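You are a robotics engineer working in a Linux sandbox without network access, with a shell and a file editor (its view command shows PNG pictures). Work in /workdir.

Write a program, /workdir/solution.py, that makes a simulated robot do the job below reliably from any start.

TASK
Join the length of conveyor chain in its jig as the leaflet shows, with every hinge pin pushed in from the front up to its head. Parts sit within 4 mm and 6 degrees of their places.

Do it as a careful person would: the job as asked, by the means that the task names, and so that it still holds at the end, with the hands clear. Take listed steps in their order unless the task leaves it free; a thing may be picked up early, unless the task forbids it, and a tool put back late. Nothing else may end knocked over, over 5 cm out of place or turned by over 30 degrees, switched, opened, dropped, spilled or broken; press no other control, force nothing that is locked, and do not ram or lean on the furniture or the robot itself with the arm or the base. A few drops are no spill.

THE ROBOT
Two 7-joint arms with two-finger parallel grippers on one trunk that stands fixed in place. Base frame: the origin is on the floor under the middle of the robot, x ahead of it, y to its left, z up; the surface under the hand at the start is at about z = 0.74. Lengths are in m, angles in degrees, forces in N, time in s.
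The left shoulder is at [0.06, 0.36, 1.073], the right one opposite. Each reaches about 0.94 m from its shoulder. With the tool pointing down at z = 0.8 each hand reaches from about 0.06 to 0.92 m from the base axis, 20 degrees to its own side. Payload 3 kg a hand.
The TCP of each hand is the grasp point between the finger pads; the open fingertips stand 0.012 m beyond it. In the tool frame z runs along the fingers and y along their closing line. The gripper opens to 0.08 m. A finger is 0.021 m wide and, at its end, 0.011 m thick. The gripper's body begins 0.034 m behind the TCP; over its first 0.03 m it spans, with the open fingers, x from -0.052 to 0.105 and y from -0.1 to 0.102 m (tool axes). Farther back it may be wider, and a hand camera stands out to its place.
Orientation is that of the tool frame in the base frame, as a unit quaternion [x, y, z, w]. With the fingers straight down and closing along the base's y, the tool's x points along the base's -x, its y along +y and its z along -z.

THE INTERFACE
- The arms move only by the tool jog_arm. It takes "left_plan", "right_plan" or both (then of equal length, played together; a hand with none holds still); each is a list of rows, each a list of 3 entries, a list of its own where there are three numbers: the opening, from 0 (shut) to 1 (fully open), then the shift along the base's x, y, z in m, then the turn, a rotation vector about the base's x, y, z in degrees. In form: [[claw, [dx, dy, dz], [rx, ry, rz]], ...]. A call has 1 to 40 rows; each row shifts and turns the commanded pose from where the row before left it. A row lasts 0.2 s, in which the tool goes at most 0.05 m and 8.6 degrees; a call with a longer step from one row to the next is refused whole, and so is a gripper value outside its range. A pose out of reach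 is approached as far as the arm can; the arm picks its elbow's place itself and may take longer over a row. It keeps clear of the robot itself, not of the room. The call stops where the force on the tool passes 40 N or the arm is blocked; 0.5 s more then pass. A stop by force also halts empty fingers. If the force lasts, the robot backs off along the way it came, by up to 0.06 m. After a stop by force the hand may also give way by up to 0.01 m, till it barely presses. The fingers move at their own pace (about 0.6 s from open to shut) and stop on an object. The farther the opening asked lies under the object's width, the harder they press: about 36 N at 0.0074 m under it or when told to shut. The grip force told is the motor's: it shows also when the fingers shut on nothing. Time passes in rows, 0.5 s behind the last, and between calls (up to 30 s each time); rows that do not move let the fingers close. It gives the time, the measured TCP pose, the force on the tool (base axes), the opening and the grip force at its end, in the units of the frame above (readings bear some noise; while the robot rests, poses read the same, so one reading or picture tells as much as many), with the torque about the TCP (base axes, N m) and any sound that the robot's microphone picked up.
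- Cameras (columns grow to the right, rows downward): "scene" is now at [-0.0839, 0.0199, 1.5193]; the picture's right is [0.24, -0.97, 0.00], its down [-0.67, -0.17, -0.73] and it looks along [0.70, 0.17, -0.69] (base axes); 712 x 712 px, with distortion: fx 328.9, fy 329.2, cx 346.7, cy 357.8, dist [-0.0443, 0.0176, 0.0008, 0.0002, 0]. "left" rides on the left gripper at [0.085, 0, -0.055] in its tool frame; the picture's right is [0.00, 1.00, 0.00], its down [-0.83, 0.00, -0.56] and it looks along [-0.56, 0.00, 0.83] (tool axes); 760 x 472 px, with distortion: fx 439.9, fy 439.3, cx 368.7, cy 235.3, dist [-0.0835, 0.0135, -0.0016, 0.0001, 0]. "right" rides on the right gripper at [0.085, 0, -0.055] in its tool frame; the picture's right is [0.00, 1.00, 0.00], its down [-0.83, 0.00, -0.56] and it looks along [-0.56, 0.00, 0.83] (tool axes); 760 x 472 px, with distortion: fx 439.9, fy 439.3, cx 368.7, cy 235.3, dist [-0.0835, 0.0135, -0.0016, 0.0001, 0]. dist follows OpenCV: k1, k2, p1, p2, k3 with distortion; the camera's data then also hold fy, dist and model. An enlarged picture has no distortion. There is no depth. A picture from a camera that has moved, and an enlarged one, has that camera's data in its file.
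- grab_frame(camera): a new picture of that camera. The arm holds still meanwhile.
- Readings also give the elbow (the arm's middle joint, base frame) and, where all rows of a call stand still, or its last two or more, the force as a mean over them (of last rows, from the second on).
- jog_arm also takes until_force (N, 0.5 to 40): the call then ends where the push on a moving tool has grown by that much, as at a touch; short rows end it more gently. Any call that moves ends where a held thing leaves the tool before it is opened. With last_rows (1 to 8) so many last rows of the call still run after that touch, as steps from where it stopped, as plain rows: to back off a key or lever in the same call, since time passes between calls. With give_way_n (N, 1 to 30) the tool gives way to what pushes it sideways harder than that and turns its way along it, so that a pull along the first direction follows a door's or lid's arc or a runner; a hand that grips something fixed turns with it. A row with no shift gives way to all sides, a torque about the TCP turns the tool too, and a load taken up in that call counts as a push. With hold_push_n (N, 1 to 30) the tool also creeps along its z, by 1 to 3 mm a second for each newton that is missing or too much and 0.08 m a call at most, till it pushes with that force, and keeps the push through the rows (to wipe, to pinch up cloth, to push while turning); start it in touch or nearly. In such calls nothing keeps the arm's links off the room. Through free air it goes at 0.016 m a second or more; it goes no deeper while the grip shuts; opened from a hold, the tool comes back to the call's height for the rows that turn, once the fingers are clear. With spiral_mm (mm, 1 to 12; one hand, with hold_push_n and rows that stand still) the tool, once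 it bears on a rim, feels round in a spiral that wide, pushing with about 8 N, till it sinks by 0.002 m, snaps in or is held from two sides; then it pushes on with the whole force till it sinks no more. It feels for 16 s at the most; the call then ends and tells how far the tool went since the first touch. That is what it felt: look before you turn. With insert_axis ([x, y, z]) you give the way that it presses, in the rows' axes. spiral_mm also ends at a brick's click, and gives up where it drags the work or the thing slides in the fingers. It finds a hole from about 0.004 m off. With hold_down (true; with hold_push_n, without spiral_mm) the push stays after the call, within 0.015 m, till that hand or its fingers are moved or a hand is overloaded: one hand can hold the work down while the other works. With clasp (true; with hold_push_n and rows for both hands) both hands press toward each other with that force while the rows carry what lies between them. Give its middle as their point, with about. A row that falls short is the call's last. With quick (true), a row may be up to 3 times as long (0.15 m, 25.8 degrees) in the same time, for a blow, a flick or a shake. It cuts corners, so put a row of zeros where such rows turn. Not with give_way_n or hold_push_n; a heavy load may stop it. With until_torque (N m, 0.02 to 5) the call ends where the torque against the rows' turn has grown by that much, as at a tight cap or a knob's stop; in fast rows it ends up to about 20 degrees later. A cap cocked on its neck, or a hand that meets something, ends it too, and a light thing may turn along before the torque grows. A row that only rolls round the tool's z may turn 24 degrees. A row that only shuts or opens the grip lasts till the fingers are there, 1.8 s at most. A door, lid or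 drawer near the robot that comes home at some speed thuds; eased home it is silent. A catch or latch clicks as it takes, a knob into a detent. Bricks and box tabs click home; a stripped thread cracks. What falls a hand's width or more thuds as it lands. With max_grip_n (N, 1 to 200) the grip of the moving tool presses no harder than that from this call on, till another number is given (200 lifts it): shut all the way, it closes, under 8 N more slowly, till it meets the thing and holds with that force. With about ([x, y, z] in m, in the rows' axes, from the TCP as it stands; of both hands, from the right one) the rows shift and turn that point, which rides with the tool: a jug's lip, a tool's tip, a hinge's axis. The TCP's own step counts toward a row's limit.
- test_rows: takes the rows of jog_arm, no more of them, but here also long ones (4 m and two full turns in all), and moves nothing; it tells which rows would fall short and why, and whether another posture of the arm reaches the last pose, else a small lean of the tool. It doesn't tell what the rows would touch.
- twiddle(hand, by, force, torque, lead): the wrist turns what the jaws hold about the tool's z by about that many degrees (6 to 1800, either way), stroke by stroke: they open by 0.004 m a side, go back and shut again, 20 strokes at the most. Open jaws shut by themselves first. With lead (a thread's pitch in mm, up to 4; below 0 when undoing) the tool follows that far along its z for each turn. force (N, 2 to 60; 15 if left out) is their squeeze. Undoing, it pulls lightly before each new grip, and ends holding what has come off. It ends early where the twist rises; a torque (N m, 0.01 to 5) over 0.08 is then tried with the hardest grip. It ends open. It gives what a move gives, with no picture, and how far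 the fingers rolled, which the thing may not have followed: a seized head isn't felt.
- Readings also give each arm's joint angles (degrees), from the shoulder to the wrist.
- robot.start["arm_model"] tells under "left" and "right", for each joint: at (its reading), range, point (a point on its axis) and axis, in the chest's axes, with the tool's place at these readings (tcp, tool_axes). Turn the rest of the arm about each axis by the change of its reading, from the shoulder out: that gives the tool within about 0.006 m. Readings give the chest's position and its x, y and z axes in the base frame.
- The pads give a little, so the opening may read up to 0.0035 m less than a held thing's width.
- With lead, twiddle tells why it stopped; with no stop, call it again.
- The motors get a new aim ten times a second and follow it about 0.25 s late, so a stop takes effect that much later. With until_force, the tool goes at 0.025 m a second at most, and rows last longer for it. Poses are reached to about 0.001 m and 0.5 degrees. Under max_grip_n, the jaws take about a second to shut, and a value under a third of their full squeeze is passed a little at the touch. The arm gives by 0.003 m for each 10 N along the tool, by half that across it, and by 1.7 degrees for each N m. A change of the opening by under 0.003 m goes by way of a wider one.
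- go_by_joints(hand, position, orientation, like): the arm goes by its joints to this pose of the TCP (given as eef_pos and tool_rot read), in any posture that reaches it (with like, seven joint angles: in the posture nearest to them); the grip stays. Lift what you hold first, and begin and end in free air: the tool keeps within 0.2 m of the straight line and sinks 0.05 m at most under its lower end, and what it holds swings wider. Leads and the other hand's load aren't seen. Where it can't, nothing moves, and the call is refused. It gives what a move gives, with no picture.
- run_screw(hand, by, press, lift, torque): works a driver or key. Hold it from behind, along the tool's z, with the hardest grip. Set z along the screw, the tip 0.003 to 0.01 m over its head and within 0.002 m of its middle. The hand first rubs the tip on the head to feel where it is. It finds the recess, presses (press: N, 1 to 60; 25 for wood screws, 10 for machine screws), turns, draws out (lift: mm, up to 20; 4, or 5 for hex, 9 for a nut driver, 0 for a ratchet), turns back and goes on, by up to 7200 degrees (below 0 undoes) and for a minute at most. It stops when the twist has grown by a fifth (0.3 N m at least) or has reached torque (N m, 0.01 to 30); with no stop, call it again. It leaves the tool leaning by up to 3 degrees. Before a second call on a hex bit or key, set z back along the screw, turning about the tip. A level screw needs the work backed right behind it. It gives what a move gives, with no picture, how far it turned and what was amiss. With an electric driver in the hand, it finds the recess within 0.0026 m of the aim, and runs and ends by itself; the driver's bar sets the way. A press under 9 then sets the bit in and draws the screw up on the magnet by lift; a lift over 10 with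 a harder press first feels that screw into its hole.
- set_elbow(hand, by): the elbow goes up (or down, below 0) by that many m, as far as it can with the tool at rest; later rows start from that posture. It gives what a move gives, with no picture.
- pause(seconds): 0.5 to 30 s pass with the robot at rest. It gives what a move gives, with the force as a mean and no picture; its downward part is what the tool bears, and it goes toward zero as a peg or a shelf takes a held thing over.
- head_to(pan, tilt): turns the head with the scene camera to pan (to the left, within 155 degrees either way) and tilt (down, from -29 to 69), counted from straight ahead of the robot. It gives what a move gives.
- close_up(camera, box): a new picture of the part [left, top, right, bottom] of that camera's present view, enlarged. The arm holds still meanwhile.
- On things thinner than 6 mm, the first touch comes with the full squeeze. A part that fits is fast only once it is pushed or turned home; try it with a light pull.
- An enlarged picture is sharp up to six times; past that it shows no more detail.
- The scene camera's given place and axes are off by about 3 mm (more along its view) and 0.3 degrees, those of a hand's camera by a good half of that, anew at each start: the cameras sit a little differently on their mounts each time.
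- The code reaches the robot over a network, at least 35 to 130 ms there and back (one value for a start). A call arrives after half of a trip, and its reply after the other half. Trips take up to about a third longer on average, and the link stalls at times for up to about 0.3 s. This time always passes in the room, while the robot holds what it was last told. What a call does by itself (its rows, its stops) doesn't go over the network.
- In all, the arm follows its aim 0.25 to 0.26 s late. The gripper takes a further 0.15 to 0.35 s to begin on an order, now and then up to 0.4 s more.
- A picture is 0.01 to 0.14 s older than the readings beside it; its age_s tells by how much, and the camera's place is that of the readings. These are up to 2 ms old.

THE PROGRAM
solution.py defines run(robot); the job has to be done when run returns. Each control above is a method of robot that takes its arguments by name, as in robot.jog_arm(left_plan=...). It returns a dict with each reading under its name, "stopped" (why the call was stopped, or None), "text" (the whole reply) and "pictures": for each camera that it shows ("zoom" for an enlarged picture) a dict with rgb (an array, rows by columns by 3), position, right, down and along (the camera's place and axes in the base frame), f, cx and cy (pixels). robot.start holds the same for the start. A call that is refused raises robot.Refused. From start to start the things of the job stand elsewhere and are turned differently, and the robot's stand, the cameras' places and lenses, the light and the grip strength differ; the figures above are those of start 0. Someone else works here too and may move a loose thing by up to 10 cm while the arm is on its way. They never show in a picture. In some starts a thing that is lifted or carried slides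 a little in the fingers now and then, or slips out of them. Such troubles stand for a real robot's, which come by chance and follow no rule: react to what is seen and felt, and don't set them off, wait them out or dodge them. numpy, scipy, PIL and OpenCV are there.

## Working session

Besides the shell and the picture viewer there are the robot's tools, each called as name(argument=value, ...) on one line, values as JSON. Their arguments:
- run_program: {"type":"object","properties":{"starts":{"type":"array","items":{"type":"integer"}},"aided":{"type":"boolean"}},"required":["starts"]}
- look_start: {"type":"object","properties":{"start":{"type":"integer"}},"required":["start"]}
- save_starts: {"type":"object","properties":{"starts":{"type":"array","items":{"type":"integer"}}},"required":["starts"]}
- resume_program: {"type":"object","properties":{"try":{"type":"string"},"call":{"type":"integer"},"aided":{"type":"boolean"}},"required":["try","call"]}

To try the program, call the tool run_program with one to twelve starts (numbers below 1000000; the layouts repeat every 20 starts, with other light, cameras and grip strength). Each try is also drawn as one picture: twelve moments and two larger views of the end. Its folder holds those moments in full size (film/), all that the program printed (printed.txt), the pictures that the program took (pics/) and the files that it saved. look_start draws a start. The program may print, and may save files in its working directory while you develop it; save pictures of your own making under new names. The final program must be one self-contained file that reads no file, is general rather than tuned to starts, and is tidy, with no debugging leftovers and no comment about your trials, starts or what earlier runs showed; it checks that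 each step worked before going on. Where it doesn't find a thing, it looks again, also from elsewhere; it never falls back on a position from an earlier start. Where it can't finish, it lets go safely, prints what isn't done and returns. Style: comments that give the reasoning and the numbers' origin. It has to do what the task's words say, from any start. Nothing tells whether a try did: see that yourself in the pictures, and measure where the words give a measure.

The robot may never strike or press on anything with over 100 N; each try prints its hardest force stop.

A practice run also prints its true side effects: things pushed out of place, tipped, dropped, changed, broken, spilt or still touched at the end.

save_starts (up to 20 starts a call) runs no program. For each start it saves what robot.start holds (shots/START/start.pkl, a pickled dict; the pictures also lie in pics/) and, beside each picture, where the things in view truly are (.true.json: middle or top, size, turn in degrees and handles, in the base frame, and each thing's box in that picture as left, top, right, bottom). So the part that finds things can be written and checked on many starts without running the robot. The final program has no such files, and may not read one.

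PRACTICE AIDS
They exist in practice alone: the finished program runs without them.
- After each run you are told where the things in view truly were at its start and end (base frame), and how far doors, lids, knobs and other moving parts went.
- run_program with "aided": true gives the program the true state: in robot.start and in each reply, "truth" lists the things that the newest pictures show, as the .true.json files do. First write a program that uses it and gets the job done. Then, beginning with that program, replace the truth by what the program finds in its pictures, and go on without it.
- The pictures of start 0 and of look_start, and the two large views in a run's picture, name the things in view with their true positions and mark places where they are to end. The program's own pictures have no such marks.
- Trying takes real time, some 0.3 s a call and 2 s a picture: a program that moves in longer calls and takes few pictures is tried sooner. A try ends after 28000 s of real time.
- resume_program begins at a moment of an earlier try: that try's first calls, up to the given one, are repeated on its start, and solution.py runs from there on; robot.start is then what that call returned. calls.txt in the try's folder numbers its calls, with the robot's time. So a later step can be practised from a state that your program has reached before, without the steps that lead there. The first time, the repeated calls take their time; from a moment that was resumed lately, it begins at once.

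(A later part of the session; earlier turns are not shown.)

```bash
cd /workdir && wc -l src/*.py dev/*.py dev/*.sh && cat src/p1_geometry.py
```

```text
   237 src/p1_geometry.py
   139 src/p2_vision.py
   162 src/p2b_find.py
   173 src/p3_robot.py
   786 src/p4_job.py
    29 dev/core.py
    37 dev/dbg.py
     7 dev/ed.py
    39 dev/exp1.py
    23 dev/exp2.py
    20 dev/exp3.py
    89 dev/exp4.py
   144 dev/exp5.py
    16 dev/exp6.py
    17 dev/hand.py
    39 dev/hooks.py
    40 dev/lib0.py
    16 dev/m2.py
    79 dev/measure.py
    12 dev/mont.py
    15 dev/ov.py
    17 dev/sheet.py
  1498 dev/solution_015.py
    12 dev/t1.py
    30 dev/t_find.py
    15 dev/t_lf.py
    17 dev/t_lf2.py
    16 dev/t_lf3.py
    16 dev/t_nb.py
    22 dev/t_nb2.py
    20 dev/t_nb3.py
    43 dev/t_plan.py
     8 dev/t_why.py
    25 dev/top.py
    80 dev/vis0.py
    27 dev/x_hull.py
     2 dev/build.sh
     4 dev/lg.sh
  3971 total
import collections
import contextlib
import functools
import itertools

import cv2
import numpy as np
from scipy.spatial import ConvexHull
from scipy.spatial.transform import Rotation

inv, norm = np.linalg.inv, np.linalg.norm


# ------------------------------------------------------------------------------------------------
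# Poses: 4 x 4 matrices, in mm and degrees
# ------------------------------------------------------------------------------------------------

def pose(place=(0, 0, 0), axes=np.eye(3)):
    T = np.eye(4)
    T[:3, :3], T[:3, 3] = axes, place
    return T


def shift(x=0.0, y=0.0, z=0.0):
    return pose((x, y, z))


def turn(x=0.0, y=0.0, z=0.0):
    return pose(axes=Rotation.from_rotvec([x, y, z], degrees=True).as_matrix())


def nudge(six):
    return shift(*six[:3]) @ turn(*six[3:])


def rotvec(T):
    return Rotation.from_matrix(T[:3, :3]).as_rotvec(degrees=True)


def offset(A, B):
    """B as seen from A: shift and rotation vector."""
    T = inv(A) @ B
    return np.r_[T[:3, 3], rotvec(T)]


def apply(T, points):
    return np.asarray(points, float) @ T[:3, :3].T + T[:3, 3]


def heading(vector):
    return np.degrees(np.arctan2(vector[1], vector[0]))


def wrap(angle):
    return (angle + 180) % 360 - 180


def unit(vectors):
    return vectors / np.maximum(norm(vectors, axis=-1, keepdims=True), 1e-12)


def apart(A, B):
    """Distance of two poses as seen from above."""
    return norm(A[:2, 3] - B[:2, 3])


def upright(T):
    """The pose with its tilt taken out."""
    return shift(*T[:3, 3]) @ turn(z=heading(T[:, 0]))


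DOWN = turn(y=180)      # fingers straight down, closing along y, the camera's side toward -x


# ------------------------------------------------------------------------------------------------
# Shapes
# ------------------------------------------------------------------------------------------------

class Solid:
    """A convex body. Parts are lists of these, both to match pictures and to keep clear."""

    def __init__(self, points, bevel=0.0):
        self.points, self.bevel = np.asarray(points, float), bevel
        hull = ConvexHull(self.points)
        faces = hull.equations
        self.planes = np.unique(faces.round(6), axis=0)
        edges = []
        for i, (corners, neighbours) in enumerate(zip(hull.simplices, hull.neighbors)):
            for k, j in enumerate(neighbours):
                if j > i and faces[i, :3] @ faces[j, :3] < 0.9999:
                    edges.append([*self.points[np.delete(corners, k)], faces[i, :3], faces[j, :3]])
        self.edges = np.array(edges)
        self.skin = np.unique(np.concatenate([np.linspace(a, b, int(norm(b - a) // 8) + 2)
                                              for a, b in self.edges[:, :2]]).round(1), axis=0)

    def distance(self, points):
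        """How far the points lie outside (never more than they do); below 0 inside."""
        return (points @ self.planes[:, :3].T + self.planes[:, 3]).max(-1)

    def hides(self, points, eye):
        """Whether the body lies between each point and the eye."""
        height = points @ self.planes[:, :3].T + self.planes[:, 3]
        slope = (eye - points) @ self.planes[:, :3].T
        crossing = -height / np.where(np.abs(slope) < 1e-9, 1e-9, slope)
        enters = np.where(slope < 0, crossing, 0).max(1)
        leaves = np.where(slope >= 0, crossing, 1).min(1)
        return np.maximum(enters, 0) < np.minimum(leaves, 1)

    def outline(self, eye, step):
        """Samples of the edges that show from the eye: points, directions along and outward, and
        whether the edge is on the silhouette."""
        a, b, n1, n2 = self.edges.transpose(1, 0, 2)
        front1, front2 = ((eye - a) * n1).sum(1) > 0, ((eye - a) * n2).sum(1) > 0
        bend = (n1 * n2).sum(1)
        sharp, rim = bend < 0.8, front1 ^ front2
        shown = np.flatnonzero(rim | (sharp & front1))
        counts = np.maximum(1, norm(b - a, axis=1)[shown] // step).astype(int)
        e = np.repeat(shown, counts)
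        share = np.concatenate([(np.arange(n) + 0.5) / n for n in counts])
        points, along = a[e] + (b - a)[e] * share[:, None], unit((b - a)[e])
        mitre = (n1 + n2)[e]
        across = unit(np.cross(along, eye - points))
        across *= np.sign((across * mitre).sum(1))[:, None]
        outward = np.where(rim[e, None], across, unit(mitre))
        # A rounded edge shows a little inside the sharp corner.
        points += self.bevel * sharp[e, None] * (outward - mitre / (1 + bend[e, None]))
        return points, along, outward, rim[e]


def box(x, y, z, bevel=0.0):
    return Solid(list(itertools.product(x, y, z)), bevel)


def lug(side, y):
    """A hinge lug: round about its hole, flat where it joins the link's body."""
    arc = np.radians(np.linspace(-90, 90, 13))
    profile = [(PITCH / 2 + 7.4 * np.cos(a), AXIS_Z + 7.45 * np.sin(a)) for a in arc] + [(11.9, 0), (11.9, 14.9)]
    return Solid([(side * x, v, z) for x, z in profile for v in y], 0.4)


def turned(profile, bevel=0.0):
    """A round body about the y axis, from (y, radius) pairs."""
    arc = np.radians(np.arange(0, 360, 15))
    return Solid([(r * np.cos(a), y, r * np.sin(a)) for y, r in profile for a in arc], bevel)


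class Part:
    """What a thing looks like: its solids and the colour that sets it off."""

    def __init__(self, colour, solids):
        self.colour, self.solids = colour, solids
        self.points = np.concatenate([s.points for s in solids])


# All sizes were measured in close-ups from several sides.
# Link: origin under its middle, +x toward the tongue, the fork at -x, the hinge holes along y.
PITCH, AXIS_Z, LINK_WIDTH = 40.0, 7.5, 56.0
LINK_BODY = [box((-11.9, 11.9), (-27.9, 27.9), (0, 14.9), 0.4),
             lug(1, (-13.4, 13.4)), lug(-1, (13.9, 27.9)), lug(-1, (-27.9, -13.9))]
PLAIN = Part('white', LINK_BODY + [box((-9.05, 9.05), (-23.9, 23.9), (14.9, 16.75), 0.4)])
FLIGHT = Part('blue', LINK_BODY + [box((-2.85, 2.85), (-27.65, 27.65), (14.9, 44.0), 0.4)])

# Pin: origin under its head, +y toward the tip.
PIN_LENGTH, HEAD_LENGTH, HEAD_WIDTH = 54.8, 8.6, 10.8
PIN = Part('red', [turned([(-HEAD_LENGTH, HEAD_WIDTH / 2), (0, HEAD_WIDTH / 2)], 0.5),
                   turned([(0, 2.9), (50.3, 2.9), (PIN_LENGTH, 1.5)])])

# Jig: origin on the bed in the corner of the back rail and the left stop, +x along the chain, +y back.
JIG_LENGTH, BED_HEIGHT, RAIL_HEIGHT = 339.7, 30.0, 6.0
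JIG = Part('yellow', [box((-21.2, 358.9), (0, 12.2), (0, 5.3), 0.5),
                      box((-21.2, 0), (-56.3, -0.3), (0, 5.1), 0.5),
                      box((0, 14.8), (-40.3, -16.6), (0, 5.4), 0.5),
                      box((JIG_LENGTH, 358.9), (-56.3, -0.3), (0, 5.1), 0.5)])

JIG_BODY = [box((-22, 360), (-56.5, 12.5), (-BED_HEIGHT, 0)), box((-47, 385), (-58, 14), (-BED_HEIGHT, -21)), *JIG.solids]
LINK_PLACES = [shift(28 + PITCH * i, -28.3) for i in range(8)]
FORK_HOLE = shift(-PITCH / 2, -LINK_WIDTH / 2, AXIS_Z)      # a pin that is home, seen from the link

# Leaflet: an A3 sheet on a stand. Origin under the middle of its front edge, +y back.
LEAFLET_LEAN = 26.8
# Strokes on the sheet (across and up, from and to) along its title and drawings, and over blank paper.
LEAFLET_INK = [(-192, 287, 42, 287), (-188, 234, -110, 219), (-73, 204, -5, 194), (-62, 225, -38, 223), (32, 224, 195, 197),
               (-183, 141, -5, 106), (3, 148, 178, 111), (-195, 58, -120, 40), (-86, 64, 38, 36), (62, 50, 193, 50)]
LEAFLET_BLANK = [(60, 287, 200, 287), (-185, 256, -60, 256), (-195, 198, -95, 198), (-180, 168, -60, 168), (18, 172, 165, 172),
                 (-195, 105, -105, 105), (-90, 88, 45, 88), (62, 75, 200, 75), (-195, 16, 200, 16), (18, 254, 165, 254),
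                 (-206, 75, -206, 270), (206, 10, 206, 270), (-104, 22, -104, 90), (52, 22, 52, 80)]
# It is found to about 10 mm, so the body to keep clear of is that much larger.
LEAFLET = [Solid([(x, y, z) for x in (-222, 222) for y, z in ((-12, 0), (134, 290), (205, 0))])]

# The hand, in the tool frame, with about 2 mm to spare: its body (measured by nudging a flight with it, as it
# is thicker than it looks), the box on its back, the camera on its stalk, and the wrist.
CAMERA = pose((85, 0, -55), np.array([[0, 1, 0], [-0.828, 0, -0.561], [-0.561, 0, 0.828]]).T)
HAND = [Solid([(x, side * y, z) for side in (1, -1) for xs, y, z in (
            ((-33, 33), 102, -33), ((-44, 36), 65, -33), ((-36, 35), 105, -56), ((-54, 47), 70, -56),
            ((-36, 36), 107, -105), ((-56, 50), 70, -105)) for x in xs]),
        box((-55, -20), (-19, 19), (-80, -38)),
        Solid([(x, y, z) for x, z in ((95, -42), (111, -64), (90, -82), (30, -102), (30, -82), (76, -55))
               for y in (-15, 15)]),
        box((-80, 80), (-80, 80), (-300, -105))]
FINGERTIP = 12.0


@functools.lru_cache(maxsize=None)
def fingers(opening, margin=0.0):
    sections = [(FINGERTIP + margin, 9.5, 12), (-4, 10.5, 13.5), (-22, 11, 26), (-34, 11, 27)]
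    return [Solid([(x, side * (opening / 2 + y), z) for z, half, thick in part
                   for x in (-half - margin, half + margin) for y in (-margin, thick + margin)])
            for side in (1, -1) for part in (sections[:2], sections[1:])]


class Line:
    """A single edge that always shows; it stands in for a solid."""

    def __init__(self, start, end, outward):
        self.points, self.outward = np.linspace(start, end, 12), np.tile(outward, (12, 1))

    def outline(self, eye, step):
        return self.points, unit(np.gradient(self.points, axis=0)), self.outward, np.ones(12, bool)

    def hides(self, points, eye):
        return np.zeros(len(points), bool)


# The end and the outer side of each black fingertip when the hand is open: the mean of 80 cameras' pictures.
RUBBER_TIPS = Part('black', [line for side in (1, -1) for line in (
    Line((9.4, side * 42, 9.55), (9.4, side * 47.5, 9.55), (0, 0, 1)),
    Line((9.4, side * 49.3, 8), (9.4, side * 49.3, -3), (0, side, 0)))])


def gap(bodies, others):
    """About the least distance between two lists of (pose, solids); below 0 if they overlap."""
    least = np.inf
    for (A, first), (B, second) in itertools.product(bodies, others):
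        for T, skins, solids in ((inv(B) @ A, first, second), (inv(A) @ B, second, first)):
            points = apply(T, np.concatenate([s.skin for s in skins]))
            least = min(least, *(s.distance(points).min() for s in solids))
    return least
```

```bash
cd /workdir && cat src/p2_vision.py src/p2b_find.py
```

```text
# ------------------------------------------------------------------------------------------------
# Pictures: the outline of a part's model is laid on the edges that a picture shows
# ------------------------------------------------------------------------------------------------

def camera_pose(picture):
    u, _, v = np.linalg.svd(np.array([picture['right'], picture['down'], picture['along']]).T)
    return pose(np.array(picture['position']) * 1000, u @ v)


class View:
    """An undistorted picture, its camera's pose and the things known to stand in its way."""

    def __init__(self, picture, T, blockers=()):
        self.pose, self.blockers = T, list(blockers)
        self.focus, self.centre = picture['f'], np.array([picture['cx'], picture['cy']])
        self.size = np.array(picture['rgb'].shape[1::-1])
        self.rgb = cv2.GaussianBlur(picture['rgb'].astype(np.float32), (0, 0), 0.8)
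        # Table, bed and plain links are all grey, so the median pixel shows the colour cast.
        sample = self.rgb[::6, ::6].reshape(-1, 3) + 1
        self.rgb /= np.median(sample / sample.mean(1, keepdims=True), axis=0)
        self.rgb *= 150 / max(np.percentile(sample.mean(1), 85), 30)
        self.planes = {}

    def plane(self, colour):
        """One grey-scale picture in which things of that colour are bright."""
        if colour not in self.planes:
            weights = {'white': (1 / 3,) * 3, 'black': (-1 / 3,) * 3, 'yellow': (0.5, 0.5, -1),
                       'red': (1, -0.5, -0.5), 'blue': (-0.5, -0.5, 1)}[colour]
            self.planes[colour] = self.rgb @ np.array(weights, np.float32)
        return self.planes[colour]

    def project(self, points):
        q = (points - self.pose[:3, 3]) @ self.pose[:3, :3]
        return self.centre + self.focus * q[..., :2] / np.maximum(q[..., 2:], 1)

    def inside(self, pixels, margin=2):
        return ((pixels > margin) & (pixels < self.size - 1 - margin)).all(-1)

    def at_height(self, pixels, z):
        """Where the rays through these pixels cross a level plane."""
        flat = (np.asarray(pixels, float) - self.centre) / self.focus
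        rays = np.concatenate([flat, np.ones_like(flat[..., :1])], -1) @ self.pose[:3, :3].T
        return self.pose[:3, 3] + rays * ((z - self.pose[2, 3]) / np.minimum(rays[..., 2:], -1e-3))

    def sample(self, image, pixels):
        grid = pixels.reshape(len(pixels), -1, 2).astype(np.float32)
        values = cv2.remap(image, grid[..., 0], grid[..., 1], cv2.INTER_LINEAR, borderMode=cv2.BORDER_REPLICATE)
        return values.reshape(pixels.shape[:-1] + image.shape[2:])

    def hidden(self, points, others=()):
        """Which points (base frame) lie behind a blocker or behind one of the other (pose, solids)."""
        covered = np.zeros(len(points), bool)
        for T, solids in self.blockers + list(others):
            local, eye = apply(inv(T), points), apply(inv(T), self.pose[:3, 3])
            for solid in solids:
                covered |= solid.hides(local, eye)
        return covered


class Edges:
    """For each visible sample of a part's outline, the nearest clear edge within `reach` mm."""

    def __init__(self, view, part, T, reach, others=()):
        self.view = view
        eye = apply(inv(T), view.pose[:3, 3])
        points, along, outward, rim = map(np.concatenate, zip(*[s.outline(eye, 1.5) for s in part.solids]))
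        pixels = view.project(apply(T, points))
        # Just outside a rounded edge, so that a solid doesn't hide its own outline.
        keep = view.inside(pixels) & ~view.hidden(apply(T, points + 0.7 * outward), [(T, part.solids), *others])
        if part.colour in ('yellow', 'red'):        # their inner edges are too faint to trust
            keep &= rim
        points, along, outward, rim, pixels = points[keep], along[keep], outward[keep], rim[keep], pixels[keep]
        self.expected = len(points)
        self.points, self.pixels, self.normals, self.scale = points, pixels, pixels, np.zeros(0)
        if not self.expected:
            return
        tangent = unit(view.project(apply(T, points + 0.1 * along)) - pixels)
        normal = tangent[:, ::-1] * [1, -1]
        normal *= np.where(((view.project(apply(T, points + 0.1 * outward)) - pixels) * normal).sum(1) < 0, -1, 1)[:, None]
        scale = view.focus / norm(eye - points, axis=1)                     # pixels per mm
        span = int(max(2, reach * np.median(scale))) + 1
        steps = np.arange(-span - 2, span + 3)
        grid = (pixels[:, None, None] + steps[:, None, None] * normal[:, None, None]
                + np.array([-2, 0, 2])[:, None] * tangent[:, None, None])
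        fall = self.fall(part.colour, grid)
        if part.colour == 'white':                  # lit or shaded, it may be brighter or darker than the table
            fall = np.abs(fall)
        elif part.colour == 'blue':
            fall = np.where(rim[:, None], np.maximum(fall, 0), 0) + np.abs(self.fall('white', grid)) / 2
        before, middle, after = fall[:, :-2], fall[:, 1:-1], fall[:, 2:]
        strength = np.where((middle >= before) & (middle > after) & (middle > 1.0), middle, 0)
        best = (np.sqrt(strength) * np.exp(-(steps[2:-2] / span) ** 2)).argmax(1)
        before, middle, after, strength = (a[np.arange(len(best)), best] for a in (before, middle, after, strength))
        found = steps[2:-2][best] + 0.5 * (before - after) / np.minimum(before - 2 * middle + after, -1e-6)
        good = strength > 0
        self.points, self.normals, self.scale = points[good], normal[good], scale[good]
        self.pixels = (pixels + found[:, None] * normal)[good]

    def fall(self, colour, grid):
        profile = self.view.sample(self.view.plane(colour), grid).mean(2)
        return (profile[:, :-2] - profile[:, 2:]) / 2

    def misses(self, T):
        """How far (mm) the model's outline lies from each edge."""
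        return ((self.view.project(apply(T, self.points)) - self.pixels) * self.normals).sum(1) / self.scale


def robust_step(misses, x, spread, width):
    """Gauss-Newton on the misses; those beyond `width` count less, and x stays within about `spread`."""
    for _ in range(3):
        r = misses(x)
        slopes = np.array([(misses(x + dx) - r) / 0.01 for dx in 0.01 * np.eye(len(x))]).T
        # An edge is found to 0.1 mm, but neighbouring samples err alike, so each counts as good to 1 mm only.
        weight = 1 / (1 + (r / width) ** 2) ** 2
        x = x - np.linalg.solve(slopes.T @ (slopes * weight[:, None]) + np.diag(1 / spread ** 2),
                                slopes.T @ (weight * r) + x / spread ** 2)
    return x


def fit(view, part, guess, spread, reaches=(3, 2, 1.2, 0.7), others=()):
    """The part's pose near the guess, and the share of its visible outline that lies on an edge.
    `spread` is how far off the guess may be, along and about the part's own axes."""
    x, spread = np.zeros(6), np.array(spread, float)
    for reach in reaches:
        for _ in range(3):
            edges = Edges(view, part, guess @ nudge(x), reach, others)
            if edges.expected < 12 or not len(edges.points):
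                return guess, 0.0
            before, x = x, robust_step(lambda x: edges.misses(guess @ nudge(x)), x, spread, reach / 2.5)
            if norm(x - before) < reach / 4:
                break
    T = guess @ nudge(x)
    return T, (np.abs(edges.misses(T)) < np.maximum(0.3, 0.7 / edges.scale)).sum() / edges.expected


def best_fit(view, part, guesses, spread, reaches=(3, 2, 1.2, 0.7), others=()):
    return max((fit(view, part, guess, spread, reaches, others) for guess in guesses), key=lambda found: found[1])


# ------------------------------------------------------------------------------------------------
# Finding things in a picture of any camera
# ------------------------------------------------------------------------------------------------

class Thing:
    def __init__(self, part, T, match=1.0):
        self.part, self.pose, self.match = part, T, match

    @property
    def middle(self):
        return apply(self.pose, (self.part.points.min(0) + self.part.points.max(0)) / 2)

    @property
    def body(self):
        return self.pose, self.part.solids


def blobs(mask, smallest=12):
    """The outlines of the mask's patches."""
    contours = cv2.findContours(mask.astype(np.uint8), cv2.RETR_CCOMP, cv2.CHAIN_APPROX_NONE)[0]
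    return [c[:, 0] for c in contours if -cv2.contourArea(c, oriented=True) >= smallest]


def coloured(view, colour, share):
    """Where the colour makes up that share of the brightness; shade doesn't change this much."""
    return view.plane(colour) > share * view.rgb.max(2) + 4


def rectangle(view, outline, z):
    """The level rectangle at height z that looks like the outline: pose (x is the long side), length, width."""
    (x, y), (length, width), angle = cv2.minAreaRect(view.at_height(outline, z)[:, :2].astype(np.float32))
    if width > length:
        length, width, angle = width, length, angle + 90
    return shift(x, y, z) @ turn(z=angle), length, width


def grain(view, point):
    """Millimetres per pixel there."""
    return norm(view.pose[:3, 3] - point) / view.focus


def distinct(things, gap):
    kept = []
    for thing in sorted(things, key=lambda t: -t.match):
        if all(norm(thing.middle - other.middle) > gap for other in kept):
            kept.append(thing)
    return kept


def find_jig(view, table):
    """The yellow rail and stops. One end is enough, since an arm may hide the other."""
    found = []
    for outline in blobs(coloured(view, 'yellow', 0.22), 40):
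        T, length, width = rectangle(view, outline, table + BED_HEIGHT + RAIL_HEIGHT)
        if not (150 < length < 410 and 50 < width < 95 and 200 < norm(T[:2, 3]) < 1200):
            continue
        if T[:2, 1] @ T[:2, 3] < 0:         # the rail is on the side away from the robot
            T = T @ turn(z=180)
        guesses = [T @ shift(x, width / 2 - 12, -RAIL_HEIGHT) for x in (21 - length / 2, length / 2 - 357)]
        found.append(Thing(JIG, *best_fit(view, JIG, guesses, (8, 8, 5, 0.1, 0.1, 3), (10, 6, 3))))
    found = distinct(found, 0)
    return found[0].pose if found and found[0].match > 0.4 else None


def refine(view, part, guesses, others=()):
    """The best fit for a thing that rests on something level, with a search as wide as the view is coarse."""
    blur = grain(view, guesses[0][:3, 3])
    spread = (6, 6, 0.15, 0.15, 0.01, 8) if part is PIN else (6, 6, 1.5, 0.3, 0.3, 8)
    T, _ = best_fit(view, part, guesses, spread, (3 + 2 * blur, 2 + blur), others)
    return Thing(part, *fit(view, part, T, spread, (1.2 + blur, 0.6 + blur), others))


def find_plain(view, z, wanted):
    """Plain links that lie upright on the height z, by the dark pad inside their white rim."""
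    grey = view.plane('white')
    size = int(30 / grain(view, view.at_height(view.size / 2, z))) | 1         # wider than the pad
    darkness = grey / (cv2.morphologyEx(grey, cv2.MORPH_CLOSE, np.ones((size, size), np.uint8)) + 1)
    pads = []
    for level in (0.45, 0.58, 0.7):
        for outline in blobs(darkness < level):
            T, length, width = rectangle(view, outline, z + 16)
            area = cv2.contourArea(view.at_height(outline, z + 16)[:, :2].astype(np.float32))
            if 41 < length < 54 and 13 < width < 23 and area > 0.78 * length * width and wanted(T):
                pads.append(Thing(PLAIN, T @ shift(z=-16), area / length / width))
    return [refine(view, PLAIN, [pad.pose @ turn(z=90), pad.pose @ turn(z=-90)]) for pad in distinct(pads, 20)]


def silhouette(view, part, T, corner, shape):
    image = np.zeros(shape, np.uint8)
    for solid in part.solids:
        hull = cv2.convexHull(((view.project(apply(T, solid.points)) - corner) * 8).astype(np.int32))
        cv2.fillConvexPoly(image, hull, 1, shift=3)
    return image


def match_silhouette(view, part, outline, z, rests):
    """Tries each way of resting at every heading on the patch. Gives (overlap, pose), the best first."""
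    margin = np.ptp(outline, axis=0).max() // 3
    corner = outline.min(0) - margin
    shape = tuple((outline.max(0) + margin - corner)[::-1])
    patch = cv2.fillPoly(np.zeros(shape, np.uint8), [outline - corner], 1)

    def middle(image):
        m = cv2.moments(image, True)
        return view.at_height(corner + np.array([m['m10'], m['m01']]) / max(m['m00'], 1), z + 12) * [1, 1, 0]

    goal, results = middle(patch), []
    for rest, angle in itertools.product(rests, range(0, 360, 10)):
        T = shift(*goal[:2], z) @ turn(z=angle) @ rest
        T = shift(*goal - middle(silhouette(view, part, T, corner, shape))) @ T
        image = silhouette(view, part, T, corner, shape)
        results.append(((image & patch).sum() / (image | patch).sum(), T))
    return sorted(results, key=lambda result: -result[0])


def find_flights(view, z, wanted):
    """Flight links on the height z, by their blue silhouette."""
    found = []
    for outline in blobs(coloured(view, 'blue', 0.25), 60):
        T, length, width = rectangle(view, outline, z + 12)
        if 45 < length < 125 and 30 < width < 90 and wanted(T):
            results = match_silhouette(view, FLIGHT, outline, z, [np.eye(4)])
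            if results[0][0] > 0.72:
                # The flight hides one end, so the silhouette alone may have the link the wrong way round.
                found.append(refine(view, FLIGHT, [T @ turn(z=angle) for _, T in results[:3] for angle in (0, 180)]))
    return found


def find_pins(view, z, droop, wanted):
    """Pins whose head's middle is at the height z, with the tip that many degrees lower."""
    found = []
    for outline in blobs(coloured(view, 'red', 0.3)):
        T, length, width = rectangle(view, outline, z)
        if 55 < length < 80 and 7 < width < 21 and wanted(T):
            # The enclosing rectangle leans on one side of the head, so take the patch's own axis.
            points = view.at_height(outline, z)
            T = shift(*T[:3, 3]) @ turn(z=heading(np.linalg.svd(points - points.mean(0), full_matrices=False)[2][0]))
            heads = [T @ turn(z=angle) @ shift(y=(HEAD_LENGTH - PIN_LENGTH) / 2) for angle in (90, -90)]
            found.append(refine(view, PIN, [head @ turn(x=-droop) for head in heads]))
    return found


def find_leaflet(view, jig):
    """The leaflet's stand behind the jig: where the picture's light and dark agree best with the sheet's."""
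    strokes = [(shade, np.linspace((a, 0, b), (c, 0, d), int(np.hypot(c - a, d - b) // 16) + 2))
               for shade, lines in ((-1.0, LEAFLET_INK), (1.0, LEAFLET_BLANK)) for a, b, c, d in lines]
    points = apply(turn(x=-LEAFLET_LEAN), np.concatenate([stroke for _, stroke in strokes]))
    shades = np.concatenate([np.full(len(stroke), shade) for shade, stroke in strokes])
    best, score = jig @ shift(JIG_LENGTH / 2, 220, -BED_HEIGHT), 0
    for span, step, turns in ((198, 9, np.arange(-30, 31, 3.0)), (14, 2, np.arange(-3, 3.1, 0.5))):
        smooth = cv2.GaussianBlur(view.plane('white'), (0, 0), (2 + step / 3) / grain(view, best[:3, 3]))
        places = apply(best, list(itertools.product(*[np.arange(-span, span + 1, step)] * 2, [0])))
        tried = []
        for angle in turns:
            axes = (best @ turn(z=angle))[:3, :3]
            grey = view.sample(smooth, view.project(places[:, None] + points @ axes.T))
            scores = unit(grey - grey.mean(1, keepdims=True)) @ unit(shades - shades.mean())
            tried.append((scores.max(), pose(places[scores.argmax()], axes)))
        score, best = max(tried, key=lambda t: t[0])
    return best if score > 0.6 else None        # 0.9 with the whole sheet in view
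```

```bash
cd /workdir && cat src/p3_robot.py
```

```text
# ------------------------------------------------------------------------------------------------
# The robot
# ------------------------------------------------------------------------------------------------

class Trouble(Exception):
    """A step didn't work; the table has to be looked at again."""


class Rig:
    """The robot and its newest readings."""

    def __init__(self, robot):
        self.robot, self.readings = robot, dict(robot.start)
        self.lenses = robot.start['pictures']
        self.scene_camera = camera_pose(self.lenses['scene'])
        self.scene_error = np.eye(4)

    def call(self, name, **arguments):
        try:
            reply = getattr(self.robot, name)(**arguments)
        except self.robot.Refused as refusal:
            raise Trouble(f'{name} was refused: {refusal}') from None
        self.readings.update(reply)
        return reply

    def close_up(self, name, camera, points):
        """An undistorted picture that takes in these points (None: all that the camera sees)."""
        lens = self.lenses[name]
        size = np.array(lens['rgb'].shape[1::-1])
        low, high = np.zeros(2), size
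        if points is not None:
            q = apply(inv(camera), points)
            flat = np.clip(q[:, :2] / np.maximum(q[:, 2:], 1), -1.2, 1.2)
            r2 = (flat ** 2).sum(1, keepdims=True)
            pixels = flat * (1 + lens['dist'][0] * r2 + lens['dist'][1] * r2 ** 2) * lens['f'] + [lens['cx'], lens['cy']]
            low = np.clip(pixels.min(0) - 8, 0, size - 60)
            high = np.clip(pixels.max(0) + 8, low + 60, size)
        return self.call('close_up', camera=name, box=[int(v) for v in (*low, *high)])['pictures']['zoom']

    def look(self, points=None):
        picture = self.close_up('scene', self.scene_camera, points)
        self.scene_camera = camera_pose(picture)
        return View(picture, self.scene_error @ self.scene_camera)


class Arm:
    # From the arm model: the wrist's middle lies 207 mm behind the TCP and 88 mm toward the shoulder,
    # and at most 718 mm from the shoulder. The last joint ends at -209 and 119; the elbow's swing takes up to 14.
    WRIST_BACK, WRIST_IN, STRETCH, ROLLS = 207, 88, 718, (-195, 105)

    def __init__(self, rig, name):
        self.rig, self.name = rig, name
        self.shoulder = (np.array(rig.readings['chest position']) + rig.readings['arm_model'][name]['point'][0]) * 1000
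        self.side = 1 if name == 'left' else -1     # the two arms count their joints in opposite senses
        self.camera, self.jig = CAMERA, None        # both are measured by Job.calibrate
        self.aim = self.pose                        # rows count from the commanded pose, not from the measured one
        self.opening = 80.0
        self.parked = False

    def read(self, key):
        return self.rig.readings[f'{self.name}_{key}']

    @property
    def pose(self):
        axes = Rotation.from_quat(self.read('tool_rot')).as_matrix()
        return pose(np.array(self.read('eef_pos')) * 1000, axes)

    @property
    def width(self):
        return self.read('width') * 1000

    @property
    def twisted(self):
        """Whether the elbow has wandered far to the side."""
        return abs(self.read('joint angles')[2]) > 55

    def look(self, points=None):
        """The camera's place is taken from the tool's reading, so that seeing and moving share one frame."""
        picture = self.rig.close_up(self.name, self.pose @ self.camera, points)
        return View(picture, self.pose @ self.camera, [(self.pose, fingers(round(self.width), 1.5))])

    def roll(self, T):
        """About what the last joint reads at that pose: the hand's heading less the arm's."""
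        angle = self.side * (heading(T[:, 1]) - 90 - heading(T[:3, 3] - self.shoulder))
        return (angle + 225) % 360 - 225

    def spare_reach(self, T):
        """By how many mm the arm could reach farther; below 0 if it can't take the pose."""
        flange = T[:3, 3] - self.WRIST_BACK * T[:3, 2] - self.shoulder
        wrist = flange - self.WRIST_IN * unit(flange - (flange @ T[:3, 2]) * T[:3, 2])
        return self.STRETCH - norm(wrist) if self.ROLLS[0] < self.roll(T) < self.ROLLS[1] else -1

    def path(self, start, goal, step):
        """Poses on the straight way, turning the way round that the last joint allows."""
        way = goal[:3, 3] - start[:3, 3]
        spin = wrap(heading(goal[:, 1]) - heading(start[:, 1]))
        if abs(spin) > 20:
            swing = wrap(heading(goal[:3, 3] - self.shoulder) - heading(start[:3, 3] - self.shoulder))
            spin += 360 * round((self.side * (self.roll(goal) - self.roll(start)) + swing - spin) / 360)
        tilt = rotvec(turn(z=-spin) @ goal @ inv(start))
        count = int(max(norm(way) / step, (abs(spin) + norm(tilt)) / 8)) + 1        # a row turns 8.6 at most
        return [pose(start[:3, 3] + s * way, (turn(z=s * spin) @ turn(*s * tilt) @ start)[:3, :3])
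                for s in np.arange(1, count + 1) / count]

    def jog(self, poses, **options):
        """Runs through the poses, one row each. Gives why it stopped short, or None."""
        self.parked = False
        for first in range(0, len(poses), 40):
            told = [self.aim] + poses[first:first + 40]
            rows = [[self.opening / 80, ((B[:3, 3] - A[:3, 3]) / 1000).tolist(), rotvec(B @ inv(A)).tolist()]
                    for A, B in zip(told, told[1:])]
            reply = self.rig.call('jog_arm', **{f'{self.name}_plan': rows}, **options)
            self.aim = told[-1]
            if reply['stopped'] or 'out of reach' in reply['text']:
                self.aim = self.pose
                return reply['stopped'] or 'out of reach'
        return None

    def move(self, *goals, step=35.0):
        """A move through free air. A row of rest at each corner keeps the arm from cutting it, and two at the end
        let it settle: a picture is up to 0.14 s older than the readings."""
        poses = [self.aim]
        for goal in goals:
            if np.abs(offset(poses[-1], goal)).max() > 0.05:
                poses += self.path(poses[-1], goal, step) + [goal]
        stopped = self.jog(poses[1:] + poses[-1:]) if len(poses) > 1 else None
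        if stopped:
            raise Trouble(f'the {self.name} arm stopped: {stopped}')

    def swing(self, goal):
        """A long move high in the air. Straight moves past the shoulder let the elbow wander off to the side,
        so this goes by the joints, into the posture with the elbow up."""
        like = [-self.side * heading(goal[:3, 3] - self.shoulder), 10, 0, 115, 0, 60, self.roll(goal)]
        try:
            self.rig.call('go_by_joints', hand=self.name, position=(goal[:3, 3] / 1000).tolist(),
                          orientation=Rotation.from_matrix(goal[:3, :3]).as_quat().tolist(), like=like)
        except Trouble:
            self.move(goal, step=45)
        self.aim, self.parked = self.pose, False

    def creep(self, goal, force, step):
        """Goes toward the goal until the push has grown by `force` N. True if it touched."""
        poses = self.path(self.aim, goal, step)
        line = [self.aim] + self.path(self.aim, goal, 0.1)
        stopped = self.jog(poses, until_force=force)
        if stopped and 'as much as was asked' not in stopped:
            raise Trouble(f'the {self.name} arm stopped: {stopped}')
        if stopped:         # the commanded pose stays on the line, as far along as the tool got
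            here = self.pose[:3, 3]
            self.aim = min(line, key=lambda T: norm(T[:3, 3] - here))
        return bool(stopped)

    def feel(self, way, force, step):
        return self.creep(shift(*way) @ self.aim, force, step)

    def settle(self, goal, within, step=5.0, axes=np.eye(3)):
        """Friction in the joints leaves the tool up to 1 mm and 0.5 degrees off, so correct until it reads
        close enough along the given axes. True if it touched something on the way."""
        for _ in range(5):
            if self.creep(goal, 6, step):
                return True
            error, twist = axes.T @ axes @ (goal[:3, 3] - self.pose[:3, 3]), rotvec(goal @ inv(self.pose))
            if norm(error) < within and norm(twist) < 0.6:
                break
            self.aim = pose(self.aim[:3, 3] - 0.6 * error, (turn(*-0.6 * twist * (norm(twist) >= 0.6)) @ self.aim)[:3, :3])
        return False

    def grip(self, opening):
        self.opening = opening
        self.jog([self.aim])
        return self.width
```

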